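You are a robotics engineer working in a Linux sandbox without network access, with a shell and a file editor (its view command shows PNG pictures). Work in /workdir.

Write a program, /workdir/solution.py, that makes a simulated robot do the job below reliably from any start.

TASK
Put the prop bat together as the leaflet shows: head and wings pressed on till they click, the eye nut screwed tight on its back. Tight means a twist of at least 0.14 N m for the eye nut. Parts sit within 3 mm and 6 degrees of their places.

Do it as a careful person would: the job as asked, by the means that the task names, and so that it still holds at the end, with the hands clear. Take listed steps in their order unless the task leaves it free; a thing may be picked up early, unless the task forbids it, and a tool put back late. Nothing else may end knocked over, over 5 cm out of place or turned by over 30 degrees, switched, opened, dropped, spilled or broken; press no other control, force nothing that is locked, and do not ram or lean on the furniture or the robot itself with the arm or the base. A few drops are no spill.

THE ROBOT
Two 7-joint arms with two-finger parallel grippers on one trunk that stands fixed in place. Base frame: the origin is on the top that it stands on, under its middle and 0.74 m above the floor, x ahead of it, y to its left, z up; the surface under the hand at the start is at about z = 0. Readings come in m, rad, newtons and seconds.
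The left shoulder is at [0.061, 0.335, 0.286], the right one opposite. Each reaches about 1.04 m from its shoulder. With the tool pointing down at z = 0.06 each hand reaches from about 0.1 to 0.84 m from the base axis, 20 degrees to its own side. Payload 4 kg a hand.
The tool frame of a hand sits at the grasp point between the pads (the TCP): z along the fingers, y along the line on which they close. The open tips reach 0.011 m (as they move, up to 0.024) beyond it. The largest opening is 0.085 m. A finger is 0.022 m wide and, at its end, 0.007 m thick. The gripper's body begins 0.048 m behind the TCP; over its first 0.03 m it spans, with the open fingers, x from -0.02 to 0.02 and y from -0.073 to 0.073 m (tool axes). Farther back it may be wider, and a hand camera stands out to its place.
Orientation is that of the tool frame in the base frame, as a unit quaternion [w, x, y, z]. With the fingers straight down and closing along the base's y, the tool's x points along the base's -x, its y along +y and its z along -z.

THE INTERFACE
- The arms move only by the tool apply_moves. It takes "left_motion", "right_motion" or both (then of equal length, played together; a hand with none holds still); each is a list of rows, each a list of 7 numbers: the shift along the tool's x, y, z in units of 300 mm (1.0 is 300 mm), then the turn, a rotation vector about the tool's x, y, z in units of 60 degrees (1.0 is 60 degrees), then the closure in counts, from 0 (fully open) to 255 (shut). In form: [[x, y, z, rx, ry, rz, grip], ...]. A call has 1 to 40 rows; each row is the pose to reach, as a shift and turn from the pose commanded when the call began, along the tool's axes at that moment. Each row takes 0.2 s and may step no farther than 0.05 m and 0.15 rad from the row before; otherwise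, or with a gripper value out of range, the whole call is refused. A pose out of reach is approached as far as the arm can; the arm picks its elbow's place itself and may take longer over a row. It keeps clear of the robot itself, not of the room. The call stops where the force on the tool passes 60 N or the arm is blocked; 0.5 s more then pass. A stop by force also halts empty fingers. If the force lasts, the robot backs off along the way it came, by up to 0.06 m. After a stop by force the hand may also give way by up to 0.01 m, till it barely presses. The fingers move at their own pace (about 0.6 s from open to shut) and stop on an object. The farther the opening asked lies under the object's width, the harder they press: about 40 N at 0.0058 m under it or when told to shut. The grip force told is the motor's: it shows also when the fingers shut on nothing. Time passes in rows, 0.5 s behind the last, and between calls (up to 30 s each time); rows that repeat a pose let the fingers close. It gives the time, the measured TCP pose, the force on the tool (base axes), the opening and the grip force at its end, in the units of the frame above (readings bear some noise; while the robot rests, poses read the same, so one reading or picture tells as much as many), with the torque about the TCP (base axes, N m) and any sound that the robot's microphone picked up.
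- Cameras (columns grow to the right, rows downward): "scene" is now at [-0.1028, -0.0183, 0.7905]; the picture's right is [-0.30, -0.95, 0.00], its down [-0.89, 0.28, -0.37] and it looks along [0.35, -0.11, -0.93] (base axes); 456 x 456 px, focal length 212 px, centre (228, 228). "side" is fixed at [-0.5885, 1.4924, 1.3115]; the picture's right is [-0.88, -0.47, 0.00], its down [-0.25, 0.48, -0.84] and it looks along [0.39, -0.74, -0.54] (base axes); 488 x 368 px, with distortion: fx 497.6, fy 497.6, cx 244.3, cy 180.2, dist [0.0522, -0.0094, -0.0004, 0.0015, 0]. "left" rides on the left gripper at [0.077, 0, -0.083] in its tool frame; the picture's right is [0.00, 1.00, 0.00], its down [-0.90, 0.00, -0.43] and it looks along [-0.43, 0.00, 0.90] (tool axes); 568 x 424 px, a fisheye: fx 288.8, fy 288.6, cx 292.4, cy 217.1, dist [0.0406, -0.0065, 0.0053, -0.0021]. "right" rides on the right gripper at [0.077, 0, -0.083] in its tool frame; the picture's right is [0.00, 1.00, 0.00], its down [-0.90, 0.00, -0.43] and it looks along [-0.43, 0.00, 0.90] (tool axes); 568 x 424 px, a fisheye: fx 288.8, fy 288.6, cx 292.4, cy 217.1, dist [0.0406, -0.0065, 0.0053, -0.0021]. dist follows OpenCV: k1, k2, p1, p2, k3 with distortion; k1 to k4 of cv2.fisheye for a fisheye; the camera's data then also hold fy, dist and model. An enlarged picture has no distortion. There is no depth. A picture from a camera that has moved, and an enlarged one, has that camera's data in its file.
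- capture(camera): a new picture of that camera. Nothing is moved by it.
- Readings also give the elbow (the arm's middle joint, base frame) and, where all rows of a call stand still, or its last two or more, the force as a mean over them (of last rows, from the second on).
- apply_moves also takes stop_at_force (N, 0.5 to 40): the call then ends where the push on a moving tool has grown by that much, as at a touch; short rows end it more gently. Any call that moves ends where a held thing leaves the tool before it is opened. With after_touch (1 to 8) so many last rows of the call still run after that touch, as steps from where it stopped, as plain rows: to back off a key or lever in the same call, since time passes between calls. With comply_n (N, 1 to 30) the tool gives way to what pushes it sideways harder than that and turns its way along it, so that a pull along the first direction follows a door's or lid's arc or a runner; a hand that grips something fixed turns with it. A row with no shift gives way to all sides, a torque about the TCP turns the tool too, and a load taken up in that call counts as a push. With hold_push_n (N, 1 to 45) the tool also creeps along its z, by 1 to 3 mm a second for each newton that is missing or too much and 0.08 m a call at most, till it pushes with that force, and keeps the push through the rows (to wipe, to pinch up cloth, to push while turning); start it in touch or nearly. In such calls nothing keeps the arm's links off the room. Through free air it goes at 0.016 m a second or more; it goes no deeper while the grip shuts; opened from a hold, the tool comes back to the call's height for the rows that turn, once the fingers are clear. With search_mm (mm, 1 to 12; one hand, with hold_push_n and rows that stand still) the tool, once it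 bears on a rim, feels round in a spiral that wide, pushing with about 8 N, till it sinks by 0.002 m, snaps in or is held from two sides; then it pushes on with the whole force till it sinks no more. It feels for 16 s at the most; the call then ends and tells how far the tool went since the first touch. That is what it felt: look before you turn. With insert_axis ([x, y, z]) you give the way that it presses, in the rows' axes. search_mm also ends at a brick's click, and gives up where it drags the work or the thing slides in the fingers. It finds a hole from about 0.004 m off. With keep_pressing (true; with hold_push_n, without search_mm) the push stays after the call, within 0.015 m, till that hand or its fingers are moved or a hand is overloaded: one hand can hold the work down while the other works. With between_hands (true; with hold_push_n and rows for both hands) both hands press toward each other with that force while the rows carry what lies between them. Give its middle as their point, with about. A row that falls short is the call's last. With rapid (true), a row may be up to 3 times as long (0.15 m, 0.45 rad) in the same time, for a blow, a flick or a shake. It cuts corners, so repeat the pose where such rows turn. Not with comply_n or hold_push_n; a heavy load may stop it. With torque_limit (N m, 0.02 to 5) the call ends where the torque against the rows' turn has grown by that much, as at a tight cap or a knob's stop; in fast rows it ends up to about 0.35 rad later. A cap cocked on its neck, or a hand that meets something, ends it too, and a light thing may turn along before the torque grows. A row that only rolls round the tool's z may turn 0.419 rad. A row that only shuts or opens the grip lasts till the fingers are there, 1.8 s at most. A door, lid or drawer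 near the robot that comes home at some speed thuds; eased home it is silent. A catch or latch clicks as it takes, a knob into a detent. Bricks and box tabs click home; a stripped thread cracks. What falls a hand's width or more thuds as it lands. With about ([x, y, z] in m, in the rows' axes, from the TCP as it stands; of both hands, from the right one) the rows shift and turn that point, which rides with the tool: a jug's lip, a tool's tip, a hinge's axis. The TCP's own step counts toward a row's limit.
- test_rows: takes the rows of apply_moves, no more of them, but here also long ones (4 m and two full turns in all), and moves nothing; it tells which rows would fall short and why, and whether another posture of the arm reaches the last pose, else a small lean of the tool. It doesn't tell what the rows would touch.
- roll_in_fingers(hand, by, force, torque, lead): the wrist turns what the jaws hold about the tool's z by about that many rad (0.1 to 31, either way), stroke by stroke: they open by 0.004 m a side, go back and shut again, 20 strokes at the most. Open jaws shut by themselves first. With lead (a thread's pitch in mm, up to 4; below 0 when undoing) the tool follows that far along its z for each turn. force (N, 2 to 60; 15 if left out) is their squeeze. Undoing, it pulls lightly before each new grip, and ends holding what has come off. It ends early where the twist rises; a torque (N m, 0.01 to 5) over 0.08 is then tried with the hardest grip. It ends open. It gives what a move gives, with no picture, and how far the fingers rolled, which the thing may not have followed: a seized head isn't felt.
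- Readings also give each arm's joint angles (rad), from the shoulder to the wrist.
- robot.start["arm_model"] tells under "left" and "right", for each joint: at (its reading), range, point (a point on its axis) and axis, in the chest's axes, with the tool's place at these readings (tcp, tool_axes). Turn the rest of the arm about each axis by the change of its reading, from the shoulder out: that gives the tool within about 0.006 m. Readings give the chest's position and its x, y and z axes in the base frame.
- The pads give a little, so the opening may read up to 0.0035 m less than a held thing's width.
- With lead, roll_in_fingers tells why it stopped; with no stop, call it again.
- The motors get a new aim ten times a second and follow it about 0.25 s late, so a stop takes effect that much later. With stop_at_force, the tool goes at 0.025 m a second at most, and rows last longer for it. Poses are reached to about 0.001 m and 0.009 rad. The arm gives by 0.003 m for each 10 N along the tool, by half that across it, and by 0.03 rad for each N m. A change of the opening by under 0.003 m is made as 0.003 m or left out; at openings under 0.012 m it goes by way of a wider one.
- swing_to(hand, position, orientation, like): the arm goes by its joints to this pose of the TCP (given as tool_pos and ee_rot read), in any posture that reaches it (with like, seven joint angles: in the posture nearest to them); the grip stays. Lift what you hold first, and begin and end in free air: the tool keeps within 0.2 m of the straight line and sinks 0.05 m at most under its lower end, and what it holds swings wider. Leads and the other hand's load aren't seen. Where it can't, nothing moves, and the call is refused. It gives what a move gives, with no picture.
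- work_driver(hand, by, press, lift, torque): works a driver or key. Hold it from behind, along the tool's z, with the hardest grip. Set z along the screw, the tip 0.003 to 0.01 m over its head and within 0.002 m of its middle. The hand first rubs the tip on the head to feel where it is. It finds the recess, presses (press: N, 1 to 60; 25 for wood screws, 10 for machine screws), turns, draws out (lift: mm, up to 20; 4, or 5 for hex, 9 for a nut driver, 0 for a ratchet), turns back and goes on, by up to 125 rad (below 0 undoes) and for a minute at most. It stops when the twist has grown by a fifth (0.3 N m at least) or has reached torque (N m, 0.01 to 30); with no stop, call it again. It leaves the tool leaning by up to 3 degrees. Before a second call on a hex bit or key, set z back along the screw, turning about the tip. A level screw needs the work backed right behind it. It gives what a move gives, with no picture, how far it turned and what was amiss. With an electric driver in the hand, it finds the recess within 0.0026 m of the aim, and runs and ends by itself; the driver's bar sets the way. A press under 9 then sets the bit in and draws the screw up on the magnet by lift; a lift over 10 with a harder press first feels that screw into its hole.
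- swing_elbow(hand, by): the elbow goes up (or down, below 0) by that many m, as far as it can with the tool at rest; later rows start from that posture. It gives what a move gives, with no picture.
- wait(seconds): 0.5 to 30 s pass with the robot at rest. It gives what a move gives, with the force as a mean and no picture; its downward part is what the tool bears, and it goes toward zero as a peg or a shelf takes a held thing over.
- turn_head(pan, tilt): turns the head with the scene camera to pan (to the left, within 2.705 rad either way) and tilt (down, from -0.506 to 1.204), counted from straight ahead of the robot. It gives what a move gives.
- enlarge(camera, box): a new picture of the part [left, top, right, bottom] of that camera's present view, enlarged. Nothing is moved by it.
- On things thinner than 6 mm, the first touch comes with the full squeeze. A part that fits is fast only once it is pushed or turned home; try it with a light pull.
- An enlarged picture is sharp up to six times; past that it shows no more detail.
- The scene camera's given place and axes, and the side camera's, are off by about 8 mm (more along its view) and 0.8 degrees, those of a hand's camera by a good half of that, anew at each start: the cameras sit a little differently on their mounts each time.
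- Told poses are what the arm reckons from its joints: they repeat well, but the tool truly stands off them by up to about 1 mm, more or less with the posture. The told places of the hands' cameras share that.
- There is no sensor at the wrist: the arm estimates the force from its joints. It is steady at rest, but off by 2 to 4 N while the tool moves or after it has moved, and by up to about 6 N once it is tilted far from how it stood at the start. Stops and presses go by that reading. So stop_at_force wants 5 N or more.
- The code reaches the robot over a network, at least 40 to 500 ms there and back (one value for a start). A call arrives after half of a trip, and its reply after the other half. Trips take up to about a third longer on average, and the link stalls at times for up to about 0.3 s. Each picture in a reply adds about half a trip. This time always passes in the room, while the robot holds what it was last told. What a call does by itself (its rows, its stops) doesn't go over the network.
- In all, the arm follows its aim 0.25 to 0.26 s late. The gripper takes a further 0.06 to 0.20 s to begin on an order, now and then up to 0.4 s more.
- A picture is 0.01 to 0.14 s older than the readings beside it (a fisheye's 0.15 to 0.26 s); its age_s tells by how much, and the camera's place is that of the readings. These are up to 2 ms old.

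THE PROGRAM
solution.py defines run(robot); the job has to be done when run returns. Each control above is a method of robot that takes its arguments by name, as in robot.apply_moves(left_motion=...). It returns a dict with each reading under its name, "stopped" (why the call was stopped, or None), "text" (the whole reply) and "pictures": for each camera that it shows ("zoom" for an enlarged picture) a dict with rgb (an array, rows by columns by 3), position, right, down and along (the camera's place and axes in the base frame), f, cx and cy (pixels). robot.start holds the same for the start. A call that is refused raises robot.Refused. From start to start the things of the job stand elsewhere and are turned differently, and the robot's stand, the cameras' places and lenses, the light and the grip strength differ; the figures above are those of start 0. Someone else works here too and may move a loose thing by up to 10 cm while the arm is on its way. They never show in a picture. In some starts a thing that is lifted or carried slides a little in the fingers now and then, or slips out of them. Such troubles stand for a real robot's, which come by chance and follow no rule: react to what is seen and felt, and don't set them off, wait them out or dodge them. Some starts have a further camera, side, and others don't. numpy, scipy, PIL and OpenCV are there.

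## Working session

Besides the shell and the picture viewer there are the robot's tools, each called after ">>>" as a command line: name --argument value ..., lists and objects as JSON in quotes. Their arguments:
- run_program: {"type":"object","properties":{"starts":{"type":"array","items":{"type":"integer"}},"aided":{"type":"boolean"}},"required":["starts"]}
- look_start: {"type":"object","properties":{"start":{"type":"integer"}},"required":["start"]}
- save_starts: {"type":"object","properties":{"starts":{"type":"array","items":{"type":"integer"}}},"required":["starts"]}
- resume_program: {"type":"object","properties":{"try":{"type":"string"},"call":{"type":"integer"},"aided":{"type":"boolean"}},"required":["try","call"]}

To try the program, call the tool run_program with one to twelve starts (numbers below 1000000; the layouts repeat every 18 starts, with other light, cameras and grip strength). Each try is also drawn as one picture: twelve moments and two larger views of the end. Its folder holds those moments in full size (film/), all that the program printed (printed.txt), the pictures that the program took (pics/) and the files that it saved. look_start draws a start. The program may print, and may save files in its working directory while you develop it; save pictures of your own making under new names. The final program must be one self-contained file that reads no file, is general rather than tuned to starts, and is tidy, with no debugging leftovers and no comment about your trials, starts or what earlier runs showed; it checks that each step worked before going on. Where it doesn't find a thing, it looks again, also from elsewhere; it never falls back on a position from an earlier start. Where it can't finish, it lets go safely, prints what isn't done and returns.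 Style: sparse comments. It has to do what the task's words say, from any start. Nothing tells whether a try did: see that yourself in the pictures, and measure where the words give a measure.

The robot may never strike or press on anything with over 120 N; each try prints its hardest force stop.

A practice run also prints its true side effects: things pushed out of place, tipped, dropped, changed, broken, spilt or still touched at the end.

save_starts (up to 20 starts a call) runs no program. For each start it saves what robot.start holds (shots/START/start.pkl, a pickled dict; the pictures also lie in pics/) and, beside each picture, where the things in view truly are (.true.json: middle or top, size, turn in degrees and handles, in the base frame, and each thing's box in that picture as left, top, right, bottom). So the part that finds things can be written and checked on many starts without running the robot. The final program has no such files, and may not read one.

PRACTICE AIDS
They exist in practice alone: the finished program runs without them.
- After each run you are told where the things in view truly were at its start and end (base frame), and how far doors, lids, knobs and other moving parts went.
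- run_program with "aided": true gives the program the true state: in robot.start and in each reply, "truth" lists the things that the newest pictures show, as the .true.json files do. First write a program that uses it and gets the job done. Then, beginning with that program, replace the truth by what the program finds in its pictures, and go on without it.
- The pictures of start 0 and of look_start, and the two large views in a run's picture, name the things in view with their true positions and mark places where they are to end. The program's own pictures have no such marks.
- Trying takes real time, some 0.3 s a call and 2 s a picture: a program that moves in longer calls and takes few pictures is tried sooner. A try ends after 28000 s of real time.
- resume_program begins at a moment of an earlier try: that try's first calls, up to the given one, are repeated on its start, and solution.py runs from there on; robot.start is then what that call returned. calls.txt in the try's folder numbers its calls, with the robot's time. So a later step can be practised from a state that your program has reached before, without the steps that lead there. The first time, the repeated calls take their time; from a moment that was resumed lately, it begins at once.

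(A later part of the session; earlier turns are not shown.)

```bash
cd /workdir && sed -n 530,1132p solution.py
```

```text
# ---------------------------------------------------------------- arms

def link(axis, angle, length=0.0):
    """Poses that turn about y (1) or z (2) and then go along the new z."""
    i, j = (axis + 1) % 3, (axis + 2) % 3
    T = np.broadcast_to(np.eye(4), np.shape(angle) + (4, 4)).copy()
    T[..., i, i] = T[..., j, j] = np.cos(angle)
    T[..., j, i], T[..., i, j] = np.sin(angle), -np.sin(angle)
    T[..., :3, 3] = T[..., :3, 2] * length
    return T


def paced(path, stride, swing):
    """Picks poses from a dense path, at most `stride` and `swing` apart."""
    effort = np.cumsum([0] + [max(np.divide(apart(a, b), (stride, swing))) + 1e-9 for a, b in zip(path, path[1:])])
    count = int(np.ceil(effort[-1]))
    places = np.interp(np.arange(1, count + 1) * effort[-1] / count, effort, np.arange(len(path)))
    return [blend(path[int(k)], path[min(int(k) + 1, len(path) - 1)], k % 1) for k in places]


class Arm:
    UPPER, FORE, HAND = 0.421, 0.314, 0.3095
    HIGH, OPEN = 0.36, 0.085
    YIELD = 0.8e-3  # rad per N m at each joint
    # Points of the hand and wrist, and how far each has to stay from the axis of an arm's base.
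    BULK = np.array([[0, 0, -310, 122], [0, 0, -200, 118], [90, 0, -110, 75],
                     [0, 60, -70, 82], [0, -60, -70, 82]]) * MM

    def __init__(self, robot, side):
        model = robot.start['arm_model'][side]
        self.robot, self.side, self.state = robot, side, robot.start
        self.shoulder = np.r_[model['point'][0][:2], 0] + robot.start['chest position']
        self.sense = np.sign(model['axis'][0][2])
        self.lens = robot.start['pictures'][side]
        self.camera = inv(self.pose) @ camera_of(self.lens)
        self.count, self.tint, self.parked, self.calibrated, self.clicked = 0, None, False, False, False

    @property
    def pose(self):
        w, x, y, z = self.reading('ee_rot')
        return pose(self.reading('tool_pos'), Rotation.from_quat([x, y, z, w]).as_rotvec())

    @property
    def gap(self):
        return float(self.reading('finger_gap'))

    def reading(self, name):
        return np.array(self.state[f'{self.side}_{name}'])

    # The postures meant here have the elbow straight above the arm: the third joint stays at zero.

    def joints(self, T):
        d = T[..., :3, 3] - self.HAND * T[..., :3, 2] - self.shoulder
        cosine = ((d ** 2).sum(-1) - self.UPPER ** 2 - self.FORE ** 2) / (2 * self.UPPER * self.FORE)
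        bend, swivel = np.arccos(cosine.clip(-1, 1)), np.arctan2(d[..., 1], d[..., 0])
        lean = np.arctan2(norm(d[..., :2], axis=-1), d[..., 2]) - np.arctan2(
            self.FORE * np.sin(bend), self.UPPER + self.FORE * np.cos(bend))
        M = link(1, -lean - bend) @ link(2, -swivel) @ T
        return np.stack([swivel, lean, 0 * lean, bend, -np.arctan2(M[..., 1, 2], M[..., 0, 2]),
                         np.arccos(M[..., 2, 2].clip(-1, 1)), np.arctan2(M[..., 2, 1], M[..., 2, 0])], -1)

    def forward(self, q):
        elbow = pose(self.shoulder) @ link(2, q[..., 0]) @ link(1, q[..., 1], self.UPPER)
        wrist = elbow @ link(1, q[..., 3], self.FORE) @ link(2, -q[..., 4])
        return wrist @ link(1, q[..., 5], self.HAND) @ link(2, np.pi - q[..., 6])

    def roll(self):
        """The last joint's angle that the present pose would have, counted on from the one it has."""
        actual = self.sense * self.reading('joint angles')[6]
        return actual + wrap(self.joints(self.pose)[6] - actual)

    def strain(self, T):
        """0 for easy poses, up to 1 near the ends of the joints or the other arm's base, infinite beyond."""
        q = self.joints(T)
        aside = norm((carry(T, self.BULK[:, :3]) - self.shoulder * [1, -1, 1])[..., :2], axis=-1) - self.BULK[:, 3]
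        room = np.min([2.1 - abs(q[..., 0]), q[..., 1] + 0.6, (q[..., 3] - 0.4) * 0.6, (2.5 - q[..., 3]) * 1.5,
                       2.7 - abs(q[..., 4]), q[..., 5] - 0.15, 2.0 - q[..., 5], 2.9 - abs(q[..., 6]),
                       aside.min(-1) * 10], 0)
        return np.where(room > 0, (1 - room / 0.5).clip(0) ** 2, np.inf)

    def give(self):
        """How far the springy joints let the tool stray sideways for each newton with which it presses down."""
        tool, along, elbow = self.pose[:3, 3], self.pose[:3, 2], self.reading('elbow')
        wrist = tool - self.HAND * along
        links, pivots = [UP, elbow - self.shoulder, wrist - elbow, along], [self.shoulder, elbow, wrist]
        levers = np.array([np.cross(axis / (norm(axis) + 1e-9), tool - pivot)
                           for a, b, pivot in zip(links, links[1:], pivots) for axis in (np.cross(a, b), b)])
        return self.YIELD * levers[:, 2] @ levers * [1, 1, 0]

    def rows(self, path):
        steps = inv(self.pose) @ np.array(path)
        return [[*shift, *turn, self.count] for shift, turn in
                zip((steps[:, :3, 3] / 0.3).tolist(), (turn_of(steps) / (60 * DEG)).tolist())]

    def act(self, control, **arguments):
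        try:
            self.state = control(**arguments)
        except self.robot.Refused as refusal:
            raise Setback(f'the {self.side} arm refused: {refusal}') from None
        self.parked = False
        self.clicked |= 'snap' in self.state['text']
        return self.state

    def apply(self, rows, **options):
        return self.act(self.robot.apply_moves, **{f'{self.side}_motion': rows}, **options)

    def follow(self, poses, **options):
        for k in range(0, len(poses), 18):
            reply = self.apply(self.rows(poses[k:k + 18] + poses[k:k + 18][-1:]), **options)
            if reply['stopped']:
                raise Setback(reply['stopped'].split(';')[0])
            if 'out of reach' in reply['text']:
                raise Setback(f'the {self.side} arm fell short')

    def move(self, goal, stride=0.02, **options):
        self.follow(paced([self.pose, goal], stride, 0.1), **options)

    def settle(self, goal):
        for _ in range(4):
            shift, turn = apart(self.pose, goal)
            if shift < 0.4 * MM and turn < 0.6 * DEG:
                return
            self.move(goal)

    def nudge(self, shift):
        """Shifts the commanded pose, which in contact is not the measured one."""
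        count = int(norm(shift) / (2.1 * MM)) + 1
        poses = [pose(np.multiply(shift, k / count)) @ self.pose for k in [*range(1, count + 1), count, count]]
        self.apply(self.rows(poses))

    def wait(self):
        self.apply([[0.0] * 6 + [self.count]] * 3)

    def holding(self):
        self.wait()
        return self.count == 255 and self.gap > 3 * MM

    def touch_down(self, reach, step=MM, force=3.5):
        """Sinks step by step until the tool bears on something, then eases off. Gives the pose at the touch."""
        self.wait()
        idle, asked = self.reading('force')[2], self.pose[2, 3]
        for _ in range(int(reach / step)):
            self.nudge(-step * UP)
            asked -= step
            if self.reading('force')[2] - idle > force:
                break
        touch = self.pose
        self.nudge(UP * max(touch[2, 3] - asked, 0.1 * MM))
        return touch

    def press(self, aim, force, reach):
        """Presses down from the commanded position `aim` till something clicks, and eases off again.
        The aim leans against the arm's give, which would wedge what is pressed in."""
        origin, lowest = self.pose[:3, 3], aim[2] - reach
        while not self.clicked and self.reading('force')[2] < force and aim[2] > lowest:
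            aside = origin - self.give() * (self.reading('force')[2] + 2)
            goal = np.r_[aside[:2], aim[2] - 1.5 * MM]
            self.nudge(goal - aim)
            aim = goal
        self.nudge(self.pose[:3, 3] - aim)

    def held_fast(self):
        """Tries with a light pull whether what the hand holds is fixed."""
        idle, steps, fast = self.reading('force')[2], 0, False
        while steps < 5 and not fast:
            self.nudge(1.2 * MM * UP)
            steps, fast = steps + 1, self.reading('force')[2] < idle - 5
        if fast:
            self.nudge(-1.2 * MM * steps * UP)
        return fast

    def grip(self, opening):
        self.count = int(np.clip(round((0.0852 - opening) / 0.000336), 0, 255)) if opening else 255
        for _ in range(2):
            self.apply([[0.0] * 6 + [self.count]])

    def can_follow(self, poses):
        rows = np.array(self.rows(poses[::-max(2, len(poses) // 30)][::-1]))
        for before, turn in zip(rows[:, 3:6], rows[1:, 3:6]):
            other_way = turn - 6 * turn / (norm(turn) + 1e-9)
            if norm(other_way - before) < norm(turn - before):
                turn[:] = other_way
        try:
            return 'every row is in reach' in self.robot.test_rows(**{f'{self.side}_motion': rows.tolist()})['text']
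        except self.robot.Refused:
            return False

    def ways(self, goal, obstacles, load=None):
        """Clear ways up, across and down to the goal, the lowest and straightest first."""
        start, roll, shares = self.pose, self.roll(), np.linspace(0, 1, 50)[:, None]
        found = []
        for level in (0.0, 0.07, 0.09, 0.12, 0.16, 0.21, 0.28, self.HIGH):
            ends = np.array([raised(T, max(0, level - T[2, 3])) for T in (start, goal)])
            a, b = self.joints(ends)
            a[6] = roll + wrap(a[6] - roll)
            direct = self.forward(a + shares * (b - a))
            miss = ends[:, :3, 3] - direct[[0, -1], :3, 3]
            direct[:, :3, 3] += miss[0] + shares * (miss[1] - miss[0])
            direct[:, 2, 3] = np.linspace(*ends[:, 2, 3], len(direct))
            for bow in ((0, 0), (0.08, 0), (0.16, 0), (-0.08, 0), (0.04, 0.1), (0.04, -0.1)):
                across = direct.copy()
                across[:, :2, 3] += np.sqrt(4 * shares * (1 - shares)) * bow
                cost = obstacles.hand_cost(across, self.gap)
                if load is not None:
                    cost += obstacles.cost(across, load, 10 * MM)
                cost = cost.max() + cost.mean() + 4 * level + 6 * norm(bow) + 20 * np.isinf(self.strain(across)).mean()
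                found.append((cost, np.concatenate([start[None], across, goal[None]])))
        return [path for cost, path in sorted(found, key=lambda f: f[0]) if np.isfinite(cost)]

    def travel(self, goal, obstacles, load=None):
        """Goes to the goal round the obstacles; `load` holds points of what is carried, in the tool frame."""
        for last_try in (False, True):
            for path in self.ways(goal, obstacles, load)[:6]:
                poses = paced(path, *((0.045, 0.13) if load is None else (0.03, 0.1)))
                if self.can_follow(poses):
                    return self.follow(poses)
            if not last_try:
                self.act(self.robot.swing_elbow, hand=self.side, by=0.3)
        raise Setback(f'the {self.side} arm found no way')

    def above(self, T, roll=None):
        """An easy pose, high over the table, from which T is reached directly."""
        q = self.joints(T)
        radius = np.clip(norm(T[:2, 3] - self.shoulder[:2]), 0.3, 0.5)
        roll = np.clip(q[6] if roll is None else roll, -2.7, 2.7)
        return flat(*self.shoulder[:2], q[0]) @ flat(radius, 0, roll, self.HIGH) @ FINGERS_DOWN

    def rise(self, obstacles):
        if self.pose[2, 3] < self.HIGH - 0.03:
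            try:
                self.travel(self.above(self.pose, self.roll()), obstacles)
            except Setback:
                self.apply(self.rows(paced([self.pose, raised(self.pose, self.HIGH - self.pose[2, 3])], 0.04, 0.1)))
        if self.pose[2, 3] < 0.2:
            raise Setback(f'the {self.side} arm could not rise')

    def swing(self, goal, obstacles):
        """Rises, then goes by the joints to a high pose and into the usual posture."""
        self.rise(obstacles)
        x, y, z, w = Rotation.from_matrix(goal[:3, :3]).as_quat().tolist()
        like = self.joints(goal) * [self.sense, 1, 1, 1, self.sense, 1, self.sense]
        try:
            self.act(self.robot.swing_to, hand=self.side, position=goal[:3, 3].tolist(), orientation=[w, x, y, z],
                     like=like.tolist())
        except Setback:
            self.travel(goal, obstacles)
        if apart(self.pose, goal)[0] > 0.03:
            raise Setback(f'the {self.side} arm could not swing over')

    def park(self, obstacles):
        if not self.parked:
            outward = flat(*self.shoulder[:2], 1.1 * np.sign(self.shoulder[1]))
            self.swing(outward @ pose((0.45, 0, 0.4)) @ FINGERS_DOWN, obstacles)
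            self.parked = True

    def capture(self):
        return self.picture(self.robot.capture(camera=self.side))

    def look(self, points, margin=0.012):
        """An enlarged picture of these points."""
        camera = self.pose @ self.camera
        uv = project(self.lens, camera, points)
        low, high = uv.min(0), uv.max(0)
        size = np.array(self.lens['rgb'].shape[1::-1])
        half = (high - low).max() / 2 + margin * self.lens['f'] / norm(points.mean(0) - camera[:3, 3])
        half = np.clip(half, 30, size.min() / 2)
        middle = np.clip((low + high) / 2, half, size - half)
        window = np.round(np.r_[middle - half, middle + half]).astype(int).tolist()
        return self.picture(self.robot.enlarge(camera=self.side, box=window))

    def picture(self, reply):
        data = next(iter(reply['pictures'].values()))
        return Picture(data, self.pose @ self.camera).without(fingers(self.gap), self.pose, 1.2 * MM)

    def calibrate(self):
        """Finds how the camera sits on its mount from the outlines of the finger pads."""
        sights = []
        for opening in (0.028, self.OPEN):
            self.grip(opening)
            shape = fingers(self.gap)
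            for pads in [shape.hulls[:2]] if opening < 0.05 else [shape.hulls[:1], shape.hulls[1:2]]:
                data = self.look(carry(self.pose, np.vstack(pads))).data
                sights.append((Picture(data, np.eye(4)), shape))
        found = fit(sights, inv(self.camera), (3, 3.5, 7, 0.3, 0.3, 0.05),
                    (14, 14, 10, 6, 4, 2.5, 1.5, 1, 0.6, 0.6, 0.4, 0.4), pivot=np.eye(4))
        if found.matched > 0.85:
            self.camera, self.calibrated = inv(found.pose), True


# ---------------------------------------------------------------- parts

def grasps(centre, closing, variants, width, opening, cost=0.0, mounts=(), up=UP):
    """Tool poses in a part's frame. A variant is a lean about the closing line (degrees), how far the tips go
    past the centre and how far the pads are set aside (mm). Those with a lean in `mounts` can fit the part."""
    closing = unit(closing)
    across = unit(np.cross(up, closing))
    up = np.cross(closing, across)
    for lean, depth, aside in variants:
        z = -(np.cos(lean * DEG) * up + np.sin(lean * DEG) * across)
        at = (centre + z * depth + aside * np.cross(closing, z)) * MM - z * tip_reach(width * MM)
        for y in (closing, -closing):
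< truncated lines 303-337 >
...(rated(fit([(picture, shape)], T, resting)) for T in starts)])
            if best.merit < self.likeness + 0.1 and self.name != 'body':
                other = likeliest([rated(fit([(picture, shape)], T, leaning, WIDE)) for T in [guess, *starts]])
                best = other if other.merit > max(best.merit, self.likeness) + 0.12 else best
        return best

    def unsure(self):
        return self.pose is None or self.merit < self.likeness + 0.12 or bool(self.twin) and self.pose[2, 2] < 0

    def dismiss(self):
        self.dismissed.append(self.shape.centre(self.pose))
        self.pose = None

    def dismissals(self, T):
        """How often a find at this place has come to nothing."""
        return sum(norm(place - self.shape.centre(T)) < 0.012 for place in self.dismissed)

    def laid(self, T):
        """The pose raised or lowered till the part just lies on the table."""
        return raised(T, -carry(T, self.shape.points)[:, 2].min() if T[2, 2] < 0.999 else -T[2, 3])


def make_body():
    return Part('body', Shape(body_hulls(), pale=[rod((0, 0, 0), (0, 0, 12), 48, 24)]), [UP], 1,
                [*grasps((-15, 0, 58), (0, 1, 0), either_way((0, 7, 0), (22, 6, -1), (42, 5, -3)), 38.5, 47)])


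def make_head():
    holds = [*grasps((5.5, 0, 21.3), (0.967, 0, -0.255),
                     either_way((0, 6, 0), (18, 6, 0), (36, 5, 0), (52, 5, 0), (70, 5, 0)), 37.4, 52, mounts=[0])]
    for angle, width in ((22, 34), (-22, 34), (45, 32), (-45, 32), (68, 31.5), (-68, 31.5), (90, 31.5)):
        closing = np.array([np.cos(angle * DEG), np.sin(angle * DEG), 0])
        leans = either_way((32, 4.5, 0), (52, 4.5, 0), (70, 4.5, 0), (92, 5, 0))
        holds += grasps((1.9, 0, 21) + (width - 31.5) * closing, closing, leans, width, 52, 1 - abs(angle) / 180)
    for sign in (1, -1):  # from the socket to the ears, for a head that lies along a wall
        holds += grasps((0, -3.85 * sign, 24.6), (0, -0.42 * sign, 0.91), either_way((0, 6, 0), (25, 4, 0), (45, 3, 0)),
                        54, 64, 2, up=(0, sign, 0))
        holds += grasps((-1, 0, 24.6), UP, either_way((0, 7, 0), (35, 12, 0), (60, 14, 0)),
                        49.4, 60, 2, up=(sign, 0, 0))
    sides = [(0, 0.945, 0.326), (-0.39, 0.87, 0.29), (-0.55, 0.83, 0), (0.63, 0.76, 0.15)]
    ups = [UP, *((x, sign * y, z) for x, y, z in sides for sign in (1, -1)),
           (-0.76, 0, -0.65), (0.93, 0, -0.35), (1, 0, 0), (-0.72, 0, 0.69)]
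    return Part('head', head_shape(), ups, 3, holds, (49, 0, 52), 30)


def make_wing(name, sign):
    closing, root, tip = np.array([sign, 0, 0]), np.array([0, -3 * sign, 7]), np.array([0, 135 * sign, 0])
    holds = grasps((0, sign, 9), closing, either_way((0, 3.5, 0), (22, 3, -2), (42, 3.5, -5)), 16, 32, mounts=[0, 22])
    holds = [g._replace(cost=0.3 * (g.pose[1, 0] * sign < 0) + 0.3 * abs(g.pose[1, 2])) for g in holds]
    holds += grasps((0, 0, 12), (0, 1, 0), either_way((0, 2.5, 0), (22, 1.5, -5), (42, 2.5, -7)), 16, 32, cost=1.0)
    holds += grasps(root, closing, [(-180, 4, 2), (-155, 4, 1)], 16, 28)
    # A wing on its back is stood on its tip and let down, so that its root swivels in the fingers.
    path = np.array([raised(about(tip * MM, closing * (s - 1) * 63 * DEG) @ about(root * MM, closing * -s * 96 * DEG),
                            4 * MM * s) for s in np.linspace(0, 1, 17)])
    holds += [g._replace(swivel=path @ g.pose) for g in grasps(root, closing, [(-118, 3.6, -2.8)], 16, 28, cost=1.0)]
    shape = Shape(wing_hulls() if sign > 0 else mirrored(wing_hulls()))
    return Part(name, shape, [UP, (0.03, -0.1 * sign, -1)], 1, holds, (8, 31 * sign, 58), 45)


def make_nut():
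    ring, lying = (0, 0, 21.5), (0, 0.978, -0.208)
    across = [(57, 3.2, 8), (62, 3.2, 8), (80, 2.8, 6), (102, 4.6, 0), (130, 2.8, -7)]
    holds = [*grasps(ring, (1, 0, 0), across, 28.9, 42),
             *grasps(ring, (0, 1, 0), either_way((0, 10.5, 0), (25, 7, 0)), 6, 25, mounts=[0]),
             *grasps((0, 0.3, 18), (0, 0.208, 0.978), either_way((0, 5, 0), (28, 3, -6)), 36, 50, 0.6, up=lying)]
    return Part('eye nut', Shape(nut_hulls(), dark=False), [lying, UP], 2, holds, (-12, 0, 77))


def make_parts():
    left, right = make_wing('left wing', 1), make_wing('right wing', -1)
    left.twin, right.twin = right, left
    return make_body(), make_head(), left, right, make_nut()


# ---------------------------------------------------------------- planning

HOVER = 0.06
STROKE = np.linspace(0, np.pi, 7)
Move = namedtuple('Move', 'part arm grasp place seat')


def tool_cost(arms, T, opening, obstacles):
    """What it costs each arm to work at these tool poses; the arms are the last axis."""
    strain = np.stack([arm.strain(T) + 0.3 * arm.strain(raised(T, HOVER)) for arm in arms], -1)
    possible = np.isfinite(strain).any(-1)
    strain[possible] += obstacles.hand_cost(T[possible], opening)[:, None]
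    return strain


def hold_costs(arms, part, poses, obstacles, laying=False):
    """Costs of taking the part from the table or `laying` it there, by pose, arm and grasp."""
    costs = np.full((len(poses), 2, len(part.grasps)), np.inf)
    for k, grasp in enumerate(part.grasps):
        T = poses @ grasp.pose
        clear = (carry(T, pad_points(grasp.width, grasp.opening))[..., 2].min(-1) > -1 * MM) & (abs(T[:, 2, 1]) < 0.45)
        clear &= T[:, 2, 2] < -0.4
        costs[clear, :, k] = tool_cost(arms, T[clear], grasp.opening, obstacles) + 0.3 * (1 + T[clear, 2, 2:3])
        if laying and grasp.swivel is not None and part.pose[2, 2] < 0:
            upright = poses[:, 2, 2] > 0.999
            sweep = poses[upright, None] @ grasp.swivel[::8]
            costs[upright, :, k] = tool_cost(arms, sweep, grasp.opening, obstacles).max(1)
        costs[..., k] += grasp.cost
    return costs + 0.15 * part.mishaps ** 2


def seats(part, body_pose):
    """The poses in which the part may go onto the body; only the nut has a choice."""
    yaws = np.zeros(1) if part.push else np.arange(0, 180, 15) * DEG
    return (body_pose @ part.seat)[..., None, :, :] @ link(2, yaws)


def mount_costs(arms, part, body_poses, obstacles):
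    """Costs of fitting the part, by pose of the body, seat, arm and grasp."""
    goals = seats(part, body_poses)
    costs = np.full(goals.shape[:-2] + (2, len(part.grasps)), np.inf)
    for k, grasp in enumerate(part.grasps):
        if grasp.mounts:
            T = goals @ grasp.pose
            if part.push:
                costs[..., k] = tool_cost(arms, T, grasp.opening, obstacles) + grasp.cost
            else:
                sweep = tool_cost(arms, T[..., None, :, :] @ link(2, STROKE), 0.04, obstacles).max(-2)
                rolls = np.stack([arm.joints(T)[..., 6] for arm in arms], -1)
                costs[..., k] = np.where(rolls > 0, sweep, np.inf)
    return costs + 0.15 * part.mishaps ** 2


def spots(floor, near, reach, step, turn):
    """Upright poses over the free table."""
    every = int(round(step / CELL))
    places = GRID[::every, ::every][floor[::every, ::every]]
    places = places[(norm(places - near[:2], axis=1) < reach) & (places[:, 0] > 0.1)]
    poses = link(2, np.tile(np.arange(0, 360, turn) * DEG, (len(places), 1)))
    poses[..., :2, 3] = places[:, None]
    return poses.reshape(-1, 4, 4)


def cheapest_transfer(poses, holding, finish):
    """poses[0] is where the part lies and the others are where it may be set down; `finish` is the cost of ending
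    at each. Gives the cost, arm, grasp and pose of the first of up to three transfers."""
    value = finish[1:]
    for _ in range(2):
        onward = (holding[1:] + value[:, None, None]).min(0, initial=np.inf)
        value = np.minimum(finish[1:], (holding[1:] + onward).min((1, 2)) + 1.5)
    distance = norm(poses[1:, :2, 3] - poses[0, :2, 3], axis=1)
    total = holding[0] + holding[1:] + (value + 1.5 * distance)[:, None, None] + 1.5
    if not np.isfinite(total).any():
        return np.inf, None, None, None
    place, arm, grasp = np.unravel_index(total.argmin(), total.shape)
    return total.min(), arm, grasp, poses[1 + place]


class Planner:
    def __init__(self, arms, parts):
        self.arms, self.parts, self.body = arms, parts, parts[0]
        self.map(np.zeros(CELLS), np.zeros(CELLS, bool))

    def map(self, heights, bare):
        self.heights = with_robot(heights, [arm.shoulder for arm in self.arms])
        self.floor = ndimage.binary_erosion(bare & (self.heights == 0), np.ones((13, 13)))

    def trim(self, part):
        """The map errs on the safe side: takes a cell off the things round the part."""
        near = norm(GRID - part.pose[:2, 3], axis=-1) < 0.12
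        self.heights = np.where(near, ndimage.grey_erosion(self.heights, 3), self.heights)

    def obstacles(self, leave_out=(), finished=False):
        """The things on the table; with `finished`, the bat takes the room that it will take in the end."""
        heights = self.heights
        for part in self.parts:
            if self.where(part) is not None and part not in leave_out:
                heights = with_hulls(heights, part.shape.hulls, self.where(part))
            if finished and part.push:
                heights = with_hulls(heights, part.shape.hulls, self.body.pose @ part.seat)
        return Obstacles(heights)

    def where(self, part):
        if part.mounted:
            return None if self.body.pose is None else self.body.pose @ part.seat
        return part.pose

    def bat(self):
        return [part for part in self.parts if part.mounted or part is self.body]

    def next_move(self, part, ahead=False):
        """Either the grasp and seat that fit the part, or a place to set it down on the way there, or None.
        Planning `ahead` leaves the part where it can be taken beside the finished bat."""
        fitting = mount_costs(self.arms, part, self.body.pose, self.obstacles([part, *self.bat()]))
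        now, later = self.obstacles([part]), self.obstacles([part], True)
        here = part.laid(part.pose)
        here = here if abs(here[2, 3] - part.pose[2, 3]) < 3 * MM else part.pose
        present = hold_costs(self.arms, part, here[None], now)[0]
        if not np.isfinite(present).any():
            return None
        lying = [part.laid(flat(*-here[:2, 3], 0) @ here)] * bool(here[2, 2] < 0.95)
        for rests, near, reach in ((lying, self.body.pose, 0.6), (part.rests, here, 0.2)):
            poses = spots(self.floor, near[:3, 3], reach, 0.04, 30)
            poses = np.concatenate([poses, *(poses @ rest for rest in rests)])
            poses = np.concatenate([here[None], poses[later.bare(poses, part.rim)]])
            holding = hold_costs(self.arms, part, poses, later, True)
            if not ahead:
                holding[0] = present
            direct = np.where(poses[:, 2, 2, None, None] > 0.95, holding + fitting.min(0), np.inf)
            finish = direct.min((1, 2)) + norm(poses[:, :2, 3] - self.body.pose[:2, 3], axis=1)
            holding[0] = present
            cost, arm, grasp, target = cheapest_transfer(poses, holding, finish)
            if cost < finish[0]:
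                return Move(part, self.arms[arm], part.grasps[grasp], target, None)
            if np.isfinite(finish[0]):
                arm, grasp = np.unravel_index(direct[0].argmin(), direct[0].shape)
                return Move(part, self.arms[arm], part.grasps[grasp], None, fitting[:, arm, grasp].argmin())
        return None

    def drag_move(self, part):
        """The arm, tool pose and shift with which the shut fingers best pull a hemmed-in part into the open."""
        obstacles, (x, y, z) = self.obstacles([part]), part.shape.centre(part.pose)
        headings = np.arange(0, 360, 30) * DEG
        tools = np.array([flat(x, y, yaw, z) @ FINGERS_DOWN @ link(1, lean * DEG, -tip_reach(0))
                          for yaw in headings for lean in (0, 20, -20, 40, -40)])
        ways = np.array([[pose(length * np.array([np.cos(a), np.sin(a), 0])) for length in (0, 0.02, 0.04)]
                         for a in headings])
        outcome = hold_costs(self.arms, part, ways[:, -1] @ part.pose, obstacles).min((1, 2)).clip(max=10)
        outcome += 30 * (obstacles.layers[1][0][cell_of(carry(ways @ part.pose, part.rim))] > 0).mean((1, 2))
        outcome += 20 * ~self.floor[cell_of(ways[:, -1, :3, 3] + [x, y, 0])]
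        total = tool_cost(self.arms, ways[:, :, None] @ tools, 0, obstacles).max(1) + outcome[:, None, None]
        way, tool, arm = np.unravel_index(total.argmin(), total.shape)
        return (self.arms[arm], tools[tool], ways[way, -1, :3, 3]) if np.isfinite(total.min()) else None

    def body_move(self, blocked=None):
        """The shortest move of the bat that leaves room for all that goes on it and round a part that it blocks
        or may hide. None if it is best left where it is."""
        body, fixed = self.body, Obstacles(self.heights)
        wanted = [part for part in self.parts[1:] if not part.mounted]
        rim = np.vstack([carry(part.seat, part.rim) for part in self.bat()])
        dragged = (0, 7, 14, 21, 28) if wanted else (0,)  # tightening the nut turns the bat along

        def costs(poses):
            total = np.zeros(len(poses))
            for part in self.parts[1:4]:
                swept = [fixed.cost(poses @ link(2, -yaw * DEG) @ part.seat, part.rim) for yaw in dragged]
                total += swept[0] + np.max(swept, 0)
            for part in wanted:
                possible = np.isfinite(total)
                total[possible] += mount_costs(self.arms, part, poses[possible], fixed).min((1, 2, 3), initial=np.inf)
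            if blocked:
                place = body.pose[:3, 3] if blocked.pose is None else blocked.shape.centre(blocked.pose)
                room = norm((carry(poses, rim) - place)[..., :2], axis=-1).min(-1)
                total += 200 * (blocked.shape.radius + 0.065 - room).clip(0)
            return total

        here = costs(body.pose[None])[0]
        if here < (1.5 if len(self.bat()) == 1 else 4):
            return None
        others = self.obstacles(self.bat())
        poses = spots(self.floor, body.pose[:3, 3], 0.2, 0.02, 20)
        poses = np.concatenate([body.pose[None], poses[others.cost(poses, rim, 0) < 1]])
        finish = costs(poses) + 10 * norm(poses[:, :2, 3] - body.pose[:2, 3], axis=1) + 0.3 * abs(
            turn_of(inv(body.pose) @ poses)[:, 2])
        for part in wanted:
            if part.pose is not None:
                finish += 15 * (0.16 - norm(poses[:, :2, 3] - part.pose[:2, 3], axis=1)).clip(0)
        holding, winged = hold_costs(self.arms, body, poses, others), [part for part in self.parts[2:4] if part.mounted]
        holding[0] = hold_costs(self.arms, body, poses[:1], self.obstacles([body, *winged]))[0]
        cost, arm, grasp, target = cheapest_transfer(poses, holding, finish)
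        if cost >= here + 1 + 20 * bool(blocked):
            return None
        return Move(body, self.arms[arm], body.grasps[grasp], target, None)
```

```bash
cd /workdir && sed -n 1132,1420p solution.py
```

```text
        return Move(body, self.arms[arm], body.grasps[grasp], target, None)


# ---------------------------------------------------------------- the job

PEG = 9 * MM
THREAD, PITCH, TURN = 5.5 * MM, 1 * MM, 2 * np.pi
PRESS, PLAY, SLID, ASKEW = 3 * MM, 12 * DEG, 20 * DEG, 3.5 * DEG
STATIONS = [(1, -0.2), (1, 0.05), (1, -0.45), (1, -0.7), (0, -0.2), (0, 0.05), (0, 0.3), (0, 0.55)]


class Job:
    def __init__(self, robot):
        self.arms = [Arm(robot, side) for side in ('left', 'right')]
        self.parts = make_parts()
        self.body, self.nut = self.parts[0], self.parts[-1]
        self.planner = Planner(self.arms, self.parts)
        self.tight, self.turned, self.near, self.views = False, 0.0, -0.2, []

    def bring(self, arm, goal):
        """Brings the empty hand to a pose, with the other arm out of the way."""
        obstacles = self.planner.obstacles()
        self.arms[arm is self.arms[0]].park(obstacles)
        arm.swing(goal if goal[2, 3] > arm.HIGH - MM else arm.above(goal), obstacles)
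        if arm.count:
            arm.grip(arm.OPEN)
        if goal[2, 3] < arm.HIGH - MM:
            arm.travel(goal, obstacles)

    # Finding

    def apart_from(self, picture, *parts):
        for other in self.parts:
            if self.planner.where(other) is not None and other not in parts:
                picture = picture.without(other.shape, self.planner.where(other))
        return picture

    def group(self, part):
        return self.planner.bat() if part is self.body else [part]

    def sought(self, picture, part):
        """The picture with all other known things masked, and the shape to look for in it."""
        return self.apart_from(picture, *self.group(part)), self.bat_shape() if part is self.body else part.shape

    def examine(self, arm, part, guess):
        """Looks closely at where a loose part should lie. Gives its pose there and how well the picture shows it."""
        points = (self.bat_shape() if part is self.body else part.shape).points
        picture, shape = self.sought(arm.look(carry(guess, points), 0.02), part)
        best = part.match(picture, shape, guess, arm.tint)
        twin = part.twin
        if twin and not twin.mounted and best.pose[2, 2] < 0 and best.merit > part.likeness:
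            face_up = twin.laid(best.pose @ pose(turn=(np.pi, 0, 0)))
            if twin.match(picture, twin.shape, face_up, arm.tint).merit > best.merit:
                return Find(best.pose, 0.0)
        return best

    def overview(self, arm):
        view = arm.capture()
        if arm.tint is None:
            arm.tint = np.median(warmth(view)[20:220, 200:400])
        view.ground = bare_table(view, arm.tint)
        return view

    def pick_out(self, arm, view, part, places, effort):
        """Searches the view round these places and examines the likeliest finds on the open table.
        The most effort also takes in what the map holds for clutter, where a find has to be beyond doubt."""
        def in_clutter(T):
            return self.planner.heights[cell_of(shape.centre(T))] > 0

        picture, shape = self.sought(view, part)
        rests = part.rests if effort else part.rests[:part.usual]
        found = [likeliest(search(picture, shape, rests, place, 0.12)) for place in places]
        found = [f for f in found if f.merit > (0.6, 0.6, 0.45)[effort]]
        guesses = [f.pose for f in sorted(found, key=lambda f: part.dismissals(f.pose) - f.merit)]
        clear, cluttered = [T for T in guesses if not in_clutter(T)], [T for T in guesses if in_clutter(T)]
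        for guess in clear[:2] + cluttered[:effort // 2]:
            if part.unsure():
                place, merit = self.examine(arm, part, guess)
                if part.dismissals(place):
                    merit = min(merit, part.likeness + 0.001 * merit)
                if merit > max(part.likeness + 0.22 * in_clutter(guess), 0 if part.pose is None else part.merit):
                    part.pose, part.merit = place, merit
                    if in_clutter(guess):
                        self.chart([part])

    def bat_shape(self):
        hulls = [h / MM for h in self.body.shape.hulls]
        added = [carry(p.seat, h) / MM for p in self.parts if p.mounted and p.push for h in p.shape.hulls]
        return Shape(hulls[:self.body.shape.shown] + added, pale=hulls[self.body.shape.shown:])

    def scan(self, station, effort=0):
        """Takes a picture from above the table and looks in it for the parts whose place is in doubt."""
        arm, y = self.arms[station[0]], station[1]
        side = np.sign(arm.shoulder[1])
        try:
            self.bring(arm, flat((0.36, 0.36, 0.27)[effort], y, side * np.pi / 2, arm.HIGH) @ FINGERS_DOWN)
        except Setback as setback:
            print(setback)
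            return None
        if not arm.calibrated:
            arm.calibrate()
        view = self.overview(arm)
        tiles = [np.array([a, y - side * b, 0]) for a in (0.13, 0.36, 0.55)[:2 + effort] for b in (-0.06, 0.15)]
        for part in self.parts:
            if part.unsure() and not part.mounted:
                self.pick_out(arm, view, part, tiles, effort)
        return view

    def find_missing(self, parts):
        """Looks from one station after another, then from a second row of them. True if all are found."""
        for effort in (1, 2):
            if all(part.pose is not None for part in parts):
                break
            for other in self.parts[:1] if effort == 1 else self.parts:
                other.merit = min(other.merit, other.likeness)  # it may have been moved, too
            for station in sorted(STATIONS, key=lambda s: abs(s[1] + 0.1 * s[0] - 0.05 - self.near)):
                self.scan(station, effort)
                if all(part.pose is not None and not part.dismissals(part.pose) for part in parts):
                    break
        return all(part.pose is not None for part in parts)

    def lose(self, part):
        self.near = part.pose[1, 3]
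        part.dismiss()

    def survey(self):
        for arm in self.arms:
            arm.rise(self.planner.obstacles())
        views = [view for view in map(self.scan, STATIONS) if view]
        self.find_missing(self.parts)
        self.views = views
        self.chart([part for part in self.parts if part.pose is not None])

    def chart(self, parts):
        """Maps the table from the views of the survey, leaving out these parts."""
        for view in self.views:
            for part in parts:
                view.ground |= view.without(part.shape, part.pose, 10 * MM).hidden & ~view.hidden
        if self.views:
            self.planner.map(*carve(self.views))

    # Handling

    def approach(self, arm, part, goal):
        """Brings the hand to where it sees the part, close to the goal, and finds the part anew."""
        hover = raised(goal, HOVER)
        upright = flat(*part.shape.centre(part.pose)[:2], yaw_of(hover @ link(2, np.pi / 2)) + np.pi / 2) @ FINGERS_DOWN
        choice = [hover] + [raised(upright, z) @ pose((-x, 0, 0)) for z in (0.1, 0.15, 0.22) for x in (0.03, -0.02)]
        self.bring(arm, self.viewpoint(arm, choice, self.planner.obstacles(), part.shape, part.pose))
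        seen = self.examine(arm, part, part.pose)
        in_place = norm(part.shape.centre(seen.pose) - part.shape.centre(part.pose)) < 3 * MM
        faint = 0.15 * (in_place and part.merit >= part.likeness and not part.shape.dark)  # grey metal on grey
        if seen.merit < part.likeness - faint:
            self.lose(part)
            raise Setback(f'the {part.name} is not where it was')
        part.pose, part.merit = seen

    def take(self, part, arm, grasp):
        """Picks the part up, unless it turns out to lie otherwise than planned for."""
        planned = part.pose
        self.approach(arm, part, planned @ grasp.pose)
        goal = part.pose @ grasp.pose
        shift, turn = apart(planned @ grasp.pose, goal)
        if shift > 12 * MM or turn > 15 * DEG:
            return False
        lowest = carry(goal, pad_points(grasp.width))[:, 2].min()
        arm.grip(grasp.opening)
        arm.travel(backed_off(goal, 0.04), self.planner.obstacles([part]))
        arm.move(backed_off(goal, 0.005), 0.01, stop_at_force=15)
        arm.settle(backed_off(goal, 0.005))
        if lowest < 1.5 * MM:
            arm.move(raised(goal, 0.5 * MM - lowest))
            stretch = (tip_reach(arm.gap) - tip_reach(grasp.width)) * goal[2, 2]
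            goal = raised(arm.touch_down(7 * MM), stretch + 0.3 * MM)
        arm.move(goal)
        self.close_on(arm, part, grasp)
        held = inv(arm.pose) @ part.pose
        part.held = pose((0, -(held @ grasp.pose)[1, 3], 0)) @ held
        return True

    def close_on(self, arm, part, grasp):
        arm.grip(0)
        if abs(arm.gap - grasp.width) > 3.5 * MM + 0.05 * grasp.width:
            self.let_go(arm, grasp)
            raise Setback(f'the {part.name} was not gripped well')

    def drag(self, part, arm, tool, shift):
        """Pulls the part a little way along the table under the shut fingers."""
        planned = part.shape.centre(part.pose)
        self.approach(arm, part, tool)
        height = carry(part.pose, part.shape.points)[:, 2].max() + 5 * MM
        arm.grip(0)
        over = np.r_[part.shape.centre(part.pose)[:2], height]
        arm.travel(pose(over - planned) @ tool, self.planner.obstacles([part]))
        arm.touch_down(height)
        for step in (-2 * MM * UP, shift, 0.04 * UP):
            arm.nudge(step)
        part.pose = pose(shift / 2) @ part.pose

    def let_go(self, arm, grasp):
        arm.grip(grasp.opening)
        arm.move(backed_off(arm.pose, 0.05))

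    def look_in_hand(self, arm, part, turns=(0, 15, -15, 30, -30, 50, -50, 70, -70)):
        """Finds where the part sits in the fingers now, if need be turned by these angles between the pads."""
        tool = arm.pose
        picture = self.apart_from(arm.look(carry(tool @ part.held, part.rim)), *self.group(part))
        pivot = tool @ pose((0, 0, tip_reach(arm.gap) - 5 * MM))

        def better(found, turn, doubt, widths):
            guess = pivot @ pose(turn=(0, turn * DEG, 0)) @ inv(pivot) @ tool @ part.held
            other = fit([(picture, part.shape)], guess, doubt, widths, pivot)
            return other if other.matched > found.matched + 0.1 and other.seen > 0.06 else found

        best = better(better(Fit(None, 0, 0), 0, part.play, FINE), 0, part.play, USUAL)
        for turn in turns:
            if best.matched < 0.75:
                best = better(best, turn, (5, 0.3, 5, 2, 10, 2), WIDE)
        if best.matched > 0.6:
            part.held = inv(tool) @ best.pose

    def carry_to(self, arm, part, goal):
        if carry(arm.pose @ part.held, part.rim)[:, 2].min() < 0.015:
            arm.move(raised(arm.pose, 0.01 if part is self.body else 0.025))
        group = self.group(part)
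        rim = np.vstack([carry(other.seat, other.rim) for other in group]) if part is self.body else part.rim
        arm.travel(goal, self.planner.obstacles(group), carry(part.held, rim))

    def turn_over(self, arm, part, grasp, target):
        path = list(target @ grasp.swivel)
        self.carry_to(arm, part, raised(path[0], 0.02))
        arm.move(path[0])
        part.pose, part.held = target, inv(path[-1]) @ target
        arm.follow(path[1:])
        self.let_go(arm, grasp)

    def set_down(self, arm, part, grasp, target):
        self.carry_to(arm, part, raised(target @ inv(part.held), 0.012 if part is self.body else 0.03))
        before = part.held
        self.look_in_hand(arm, part)
        if apart(before, part.held)[1] > SLID:
            target = part.laid(target @ inv(before) @ part.held)
        goal = target @ inv(part.held)
        goal = raised(goal, max(0, MM - carry(goal, pad_points(grasp.width))[:, 2].min()))
        try:
            arm.move(raised(goal, 0.006), stop_at_force=12)
            arm.settle(raised(goal, 0.006))
            arm.move(raised(goal, -0.5 * MM), 0.003)
        except Setback as setback:
            print(setback)
        part.pose = target
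        self.let_go(arm, grasp)

    def viewpoint(self, arm, choice, obstacles, shape, place, load=None):
        """The tool pose from which the shape shows best, and with it the part that the hand holds."""
        def merit(T):
            gap = arm.gap if load else arm.OPEN
            picture = Picture(arm.lens, T @ arm.camera).without(fingers(gap), T)
            cost = 2 * apart(T, choice[0])[0] + 0.5 * arm.strain(T) + obstacles.hand_cost(T, gap)
            if not load:
                return 4 * in_view(picture, shape, place) - cost
            carried = load.shape, T @ load.held
            seen = min(in_view(self.apart_from(picture, self.body, load).without(*carried), shape, place), 0.6)
            clear = in_view(self.apart_from(picture, load), *carried) / (in_view(picture, *carried) + 0.01)
            return 2 * seen + 1.5 * clear - cost - obstacles.cost(carried[1], load.rim, 10 * MM)

        return max(choice, key=merit)

    def fit_bat(self, picture, guess):
        """Finds the whole bat near the guess, then goes by the body alone: the parts on it have some play."""
        doubt = (10, 10, 0.3, 0.2, 0.2, 10)
        whole = best_fit(picture, self.bat_shape(), guess, doubt, WIDE)
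        for part in self.parts[1:]:
            if part.mounted:
                picture = picture.without(part.shape, whole.pose @ part.seat)
        body = fit([(picture, self.body.shape)], raised(whole.pose, -whole.pose[2, 3]), doubt, CLOSE)
        if whole.matched < 0.45 or max(whole.matched, body.matched) < 0.7:
            self.body.doubted = True
            raise Setback('the bat is not where it was')
        self.body.pose = body.pose if body.matched > 0.7 and body.seen > 0.15 else whole.pose

    def line_up(self, arm, part, grasp, seat):
        """Holds the part just over its peg or stud. Gives the tool pose at which it will be home."""
        def home():
            return seats(part, self.body.pose)[seat] @ inv(part.held)

        choice = [raised(home() @ pose((x, y, 0)), 0.06) for x in (0, -0.06, 0.06) for y in (0, -0.06, 0.06)]
        self.carry_to(arm, part, self.viewpoint(
            arm, choice, self.planner.obstacles([part]), self.body.shape, self.body.pose, part))
```

```bash
cd /workdir && sed -n 1420,1700p solution.py
```

```text
            arm, choice, self.planner.obstacles([part]), self.body.shape, self.body.pose, part))
        self.look_in_hand(arm, part)
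        if apart(part.held, inv(grasp.pose))[1] > SLID:
            raise Setback(f'the {part.name} has turned in the fingers')
        picture = arm.look(carry(self.body.pose, self.bat_shape().points)).without(part.shape, arm.pose @ part.held)
        self.fit_bat(self.apart_from(picture, part, *self.planner.bat()), self.body.pose)
        arm.move(raised(home(), 0.05))
        arm.move(raised(home(), PEG + 4 * MM), stop_at_force=15)
        arm.settle(raised(home(), PEG + 4 * MM))
        return home()

    def slip_on(self, arm, home):
        """Dabs round the peg till the socket slides halfway onto it. Gives the position commanded then, or None."""
        def dab(offset):
            arm.settle(pose(offset) @ raised(home, PEG + 4 * MM))
            aim = np.r_[arm.pose[:2, 3], home[2, 3] + PEG / 2]
            arm.nudge(aim - arm.pose[:3, 3])
            return aim

        lattice = sorted(box(range(-2, 3), range(-2, 3), [0]), key=lambda p: norm(p * [1.1, 1, 0]))[:21]
        offsets, left = 1.4 * MM * np.array(lattice) @ self.body.pose[:3, :3].T, []
        for offset in offsets:
            aim = dab(offset)
            left.append(arm.pose[2, 3] - aim[2])
            if left[-1] < 2.6 * MM:
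                return aim
            arm.nudge((left[-1] + 4 * MM) * UP)
        return dab(offsets[np.argmin(left)]) if min(left) < np.median(left) - MM else None

    def press_on(self, arm, part, grasp):
        arm.clicked, wedged, felt = False, False, np.eye(4)
        for attempt in range(5):
            if wedged:
                arm.settle(raised(self.body.pose @ part.seat @ grasp.pose, 3 * MM))
                self.close_on(arm, part, grasp)
                aim = arm.pose[:3, 3]
            else:
                home = felt @ self.line_up(arm, part, grasp, 0)
                idle, aim = arm.reading('force')[2], self.slip_on(arm, home)
                if aim is not None and attempt < 2:
                    self.look_in_hand(arm, part, turns=())
                    socket, seat = arm.pose @ part.held, self.body.pose @ part.seat
                    if apart(socket, seat)[1] > ASKEW:  # it would stay so once it clicks
                        aim, felt = None, flat(*(socket - seat)[:2, 3], 0)
            if aim is not None:
                arm.press(aim, part.push, 0.022)
            if arm.clicked:
                part.mounted = True
                return self.let_go(arm, grasp)
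            arm.nudge(0.025 * UP)
            wedged = arm.reading('force')[2] < idle - 5  # the bat's weight hangs on the part
            if wedged:
                arm.nudge(-0.025 * UP)
                arm.grip(grasp.opening)
        raise Setback(f'the {part.name} did not click')

    def twist(self, arm, held, angle):
        """Turns the hand clockwise about the nut. Gives the angle by which the whole bat turned along."""
        axis, stud = flat(*(arm.pose @ held)[:2, 3], 0), self.body.pose @ self.nut.seat
        angles = np.linspace(0, angle, int(angle / 0.12) + 2)
        arm.follow([axis @ flat(0, 0, -a, -PITCH * a / TURN) @ inv(axis) @ arm.pose for a in [*angles[1:], angle]])
        picture, bat = self.sought(arm.capture(), self.body)
        for along in np.arange(0, angle + DEG, 5 * DEG):
            found = fit([(picture, bat)], stud @ flat(0, 0, -along) @ inv(self.nut.seat), (3, 3, 0.5, 0.2, 0.2, 10),
                        WIDE, stud)
            if found.matched > 0.6:
                along, self.body.pose = wrap(yaw_of(stud) - yaw_of(found.pose)), found.pose
                self.turned += angle - along
                return along
        self.body.doubted = True
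        raise Setback('the bat is not where it was')

    def on_stud(self, heading):
        """The nut's pose after the turns made so far."""
        x, y, z = (self.body.pose @ self.nut.seat)[:3, 3]
        return flat(x, y, heading, z + max(THREAD - PITCH * self.turned / TURN, 0))

    def screw_on(self, arm, grasp, seat):
        home = self.line_up(arm, self.nut, grasp, seat)
        held = self.nut.held
        arm.move(raised(home, THREAD + 2 * MM))
        arm.touch_down(6 * MM)
        self.nut.mounted, self.turned = True, 0.0
        arm.nudge(-PRESS * UP)
        self.twist(arm, held, TURN / 4)
        arm.nudge(PRESS * UP)
        if not arm.held_fast():
            self.nut.mounted = False
            arm.move(raised(arm.pose, 0.03))
            raise Setback('the thread of the eye nut did not catch')
        self.tighten(arm, grasp, yaw_of(home @ held), TURN / 4)

    def tighten(self, arm, grasp, heading, left=TURN / 2):
        """Half a turn at a time from this heading. Slack fingers, which do not drag the bat about, spin the nut down;
        the last turn is made gripping and pressing."""
        held = inv(grasp.pose)
        for _ in range(18):
            if self.turned < (THREAD / PITCH - 0.3) * TURN:
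                arm.grip(grasp.width + 5 * MM)
                self.twist(arm, held, left + PLAY)
                self.turned -= PLAY
            elif self.draw_tight(arm, grasp):
                self.tight = True
                return self.let_go(arm, grasp)
            arm.grip(0.04)
            back = [self.on_stud(heading - angle) @ grasp.pose for angle in np.linspace(TURN / 2, 0, 5)]
            arm.follow(paced([arm.pose, *back[1:]], 0.01, 0.14))
            arm.settle(back[-1])
            left = TURN / 2
        raise Setback('the eye nut did not come tight')

    def draw_tight(self, arm, grasp):
        """Pressed onto the table, the bat holds about twice the twist asked for: the nut is tight once the bat
        turns along."""
        arm.grip(0)
        if abs(arm.gap - grasp.width) > 2.5 * MM:
            raise Setback('the eye nut does not sit on the stud')
        arm.nudge(-PRESS * UP)
        follows = [0.0]
        while len(follows) <= 18 and sum(follows[-2:]) < 13 * DEG:
            follows.append(self.twist(arm, inv(grasp.pose), 10 * DEG))
        arm.nudge(PRESS * UP)
        return sum(follows[-2:]) >= 13 * DEG

    def view_bat(self):
        """Brings the handier arm over the bat and finds it anew. Gives the picture, or None if it is gone."""
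        obstacles, stud = self.planner.obstacles(), (self.body.pose @ self.nut.seat)[:3, 3]
        choice = [flat(*stud[:2], yaw_of(self.body.pose) + yaw, z) @ FINGERS_DOWN @ pose((-0.04, 0, 0))
                  for z in (0.2, 0.26) for yaw in (np.pi, 0, np.pi / 2, -np.pi / 2)]
        arm = min(self.arms, key=lambda a: min(a.strain(T) for T in choice) + 0.5 * a.parked)
        self.bring(arm, self.viewpoint(arm, choice, obstacles, self.bat_shape(), self.body.pose))
        picture = self.sought(arm.look(carry(self.body.pose, self.bat_shape().points)), self.body)[0]
        self.fit_bat(picture, self.body.pose)
        return picture

    def nut_heading(self, picture):
        """How the nut stands on the stud, or None if it is not there."""
        found = max((fit([(picture, self.nut.shape)], self.on_stud(heading), (1, 1, 1.5, 0.2, 0.2, 10), CLOSE)
                     for heading in np.arange(0, 180, 12) * DEG), key=lambda f: f.matched)
        return yaw_of(found.pose) if found.matched > 0.55 else None

    def go_on_tightening(self):
        nut = self.nut
        heading = self.nut_heading(self.view_bat())
        if heading is None:
            nut.mounted, nut.pose = False, None
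            raise Setback('the eye nut is not on the stud')
        costs = mount_costs(self.arms, nut, self.body.pose, self.planner.obstacles(self.planner.bat()))
        off = wrap(2 * (heading - np.array([yaw_of(T) for T in seats(nut, self.body.pose)]))) / 2
        seat, k, g = np.unravel_index((np.minimum(costs, 50) + 100 * off[:, None, None] ** 2).argmin(), costs.shape)
        arm, grasp, heading = self.arms[k], nut.grasps[g], yaw_of(seats(nut, self.body.pose)[seat]) + off[seat]
        goal = self.on_stud(heading) @ grasp.pose
        self.bring(arm, raised(goal, HOVER))
        arm.grip(0.04)
        try:
            arm.move(goal, stop_at_force=15)
            self.tighten(arm, grasp, heading)
        except Setback:
            self.let_go(arm, grasp)
            raise

    def step(self, move):
        """Carries out a planned move. After a setback, its grasp is less favoured and the hand is emptied."""
        part, arm, grasp = move[:3]
        source = None
        try:
            if not self.take(part, arm, grasp):
                return
            source, part.remedies = arm.pose, 0
            if grasp.swivel is not None and move.place[2, 2] > 0:
                self.turn_over(arm, part, grasp, move.place)
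            elif move.seat is None:
                self.set_down(arm, part, grasp, move.place)
            elif part.push:
                self.press_on(arm, part, grasp)
            else:
                self.screw_on(arm, grasp, move.seat)
        except Exception:
            part.mishaps[self.arms.index(arm), [other is grasp for other in part.grasps]] += 1
            if source is not None:
                self.empty_hand(arm, part, grasp, source)
            raise

    def empty_hand(self, arm, part, grasp, source):
        """After a setback: what the hand still holds goes back to where it came from, or else straight down."""
        if not part.mounted and arm.holding():
            try:
                return self.set_down(arm, part, grasp, part.laid(source @ part.held))
            except Setback:
                if arm.holding():
                    height = carry(arm.pose @ part.held, part.rim)[:, 2].min()
                    arm.apply(arm.rows(paced([arm.pose, raised(arm.pose, -height)], 0.02, 0.1)), stop_at_force=8)
        if not part.mounted:
            part.pose, self.near = None, arm.pose[1, 3]
        self.let_go(arm, grasp)

    def done(self, part):
        return part.mounted and (self.tight or part is not self.nut)

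    def free(self, part, ahead):
        """Tries one remedy after another for a part that is not to be found or reached. False once none is left."""
        part.remedies += 1
        move = self.planner.body_move(part) if part.remedies <= 3 else None
        if move:
            self.step(move)
        elif ahead or part.pose is None:
            return False
        elif part.grasps[0].opening > part.grasps[0].width + 6 * MM:
            part.grasps = [grasp._replace(opening=grasp.width + 5 * MM) for grasp in part.grasps]
        elif not part.dismissals(part.pose):
            self.lose(part)
        elif part.remedies % 2 and (way := self.planner.drag_move(part)):
            self.drag(part, *way)
        else:
            self.planner.trim(part)
        return part.remedies < 9

    def advance(self, part, ahead):
        """Does the next thing that the part needs, first making room for the bat. False if nothing is left to do."""
        if self.tight:
            self.view_bat()
        if not (part.mounted or self.find_missing([part])):
            return self.free(part, ahead)
        move = self.planner.body_move()
        if move is None and part.mounted:
            if self.done(part):
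                return False
            self.go_on_tightening()
            return True
        move = move or self.planner.next_move(part, ahead)
        if move is None:
            return self.free(part, ahead)
        if ahead and move.seat is not None:
            return False
        self.step(move)
        return True

    def work_on(self, part, ahead=False):
        """Fits the part, or with `ahead` only lays it ready."""
        part.remedies = 0
        for _ in range(60):
            if self.body.doubted:
                self.body.doubted = False
                self.lose(self.body)
            try:
                if not self.find_missing([self.body]) or not self.advance(part, ahead):
                    return
            except Setback as setback:
                print(setback)

    def assemble(self):
        self.survey()
        for part in self.parts[1:]:
            self.work_on(part, ahead=True)
        for part in self.parts[1:]:
            self.work_on(part)
            if not self.done(part):
                return

    def clear_hands(self):
        for arm in self.arms:
            try:
                arm.park(self.planner.obstacles())
            except Setback as setback:
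                print(setback)


def backed_off(T, distance):
    """The pose from which the fingers come to T: up, within the plane of the pads."""
    return pose(distance * unit(UP - T[2, 1] * T[:3, 1])) @ T


def run(robot):
    job = Job(robot)
    try:
        job.assemble()
    except Exception as trouble:
        print('Stopped:', repr(trouble))
    job.clear_hands()
    undone = [part.name for part in job.parts[1:] if not job.done(part)]
    print('Not done: ' + ', '.join(undone) if undone else 'The bat is assembled.')
```

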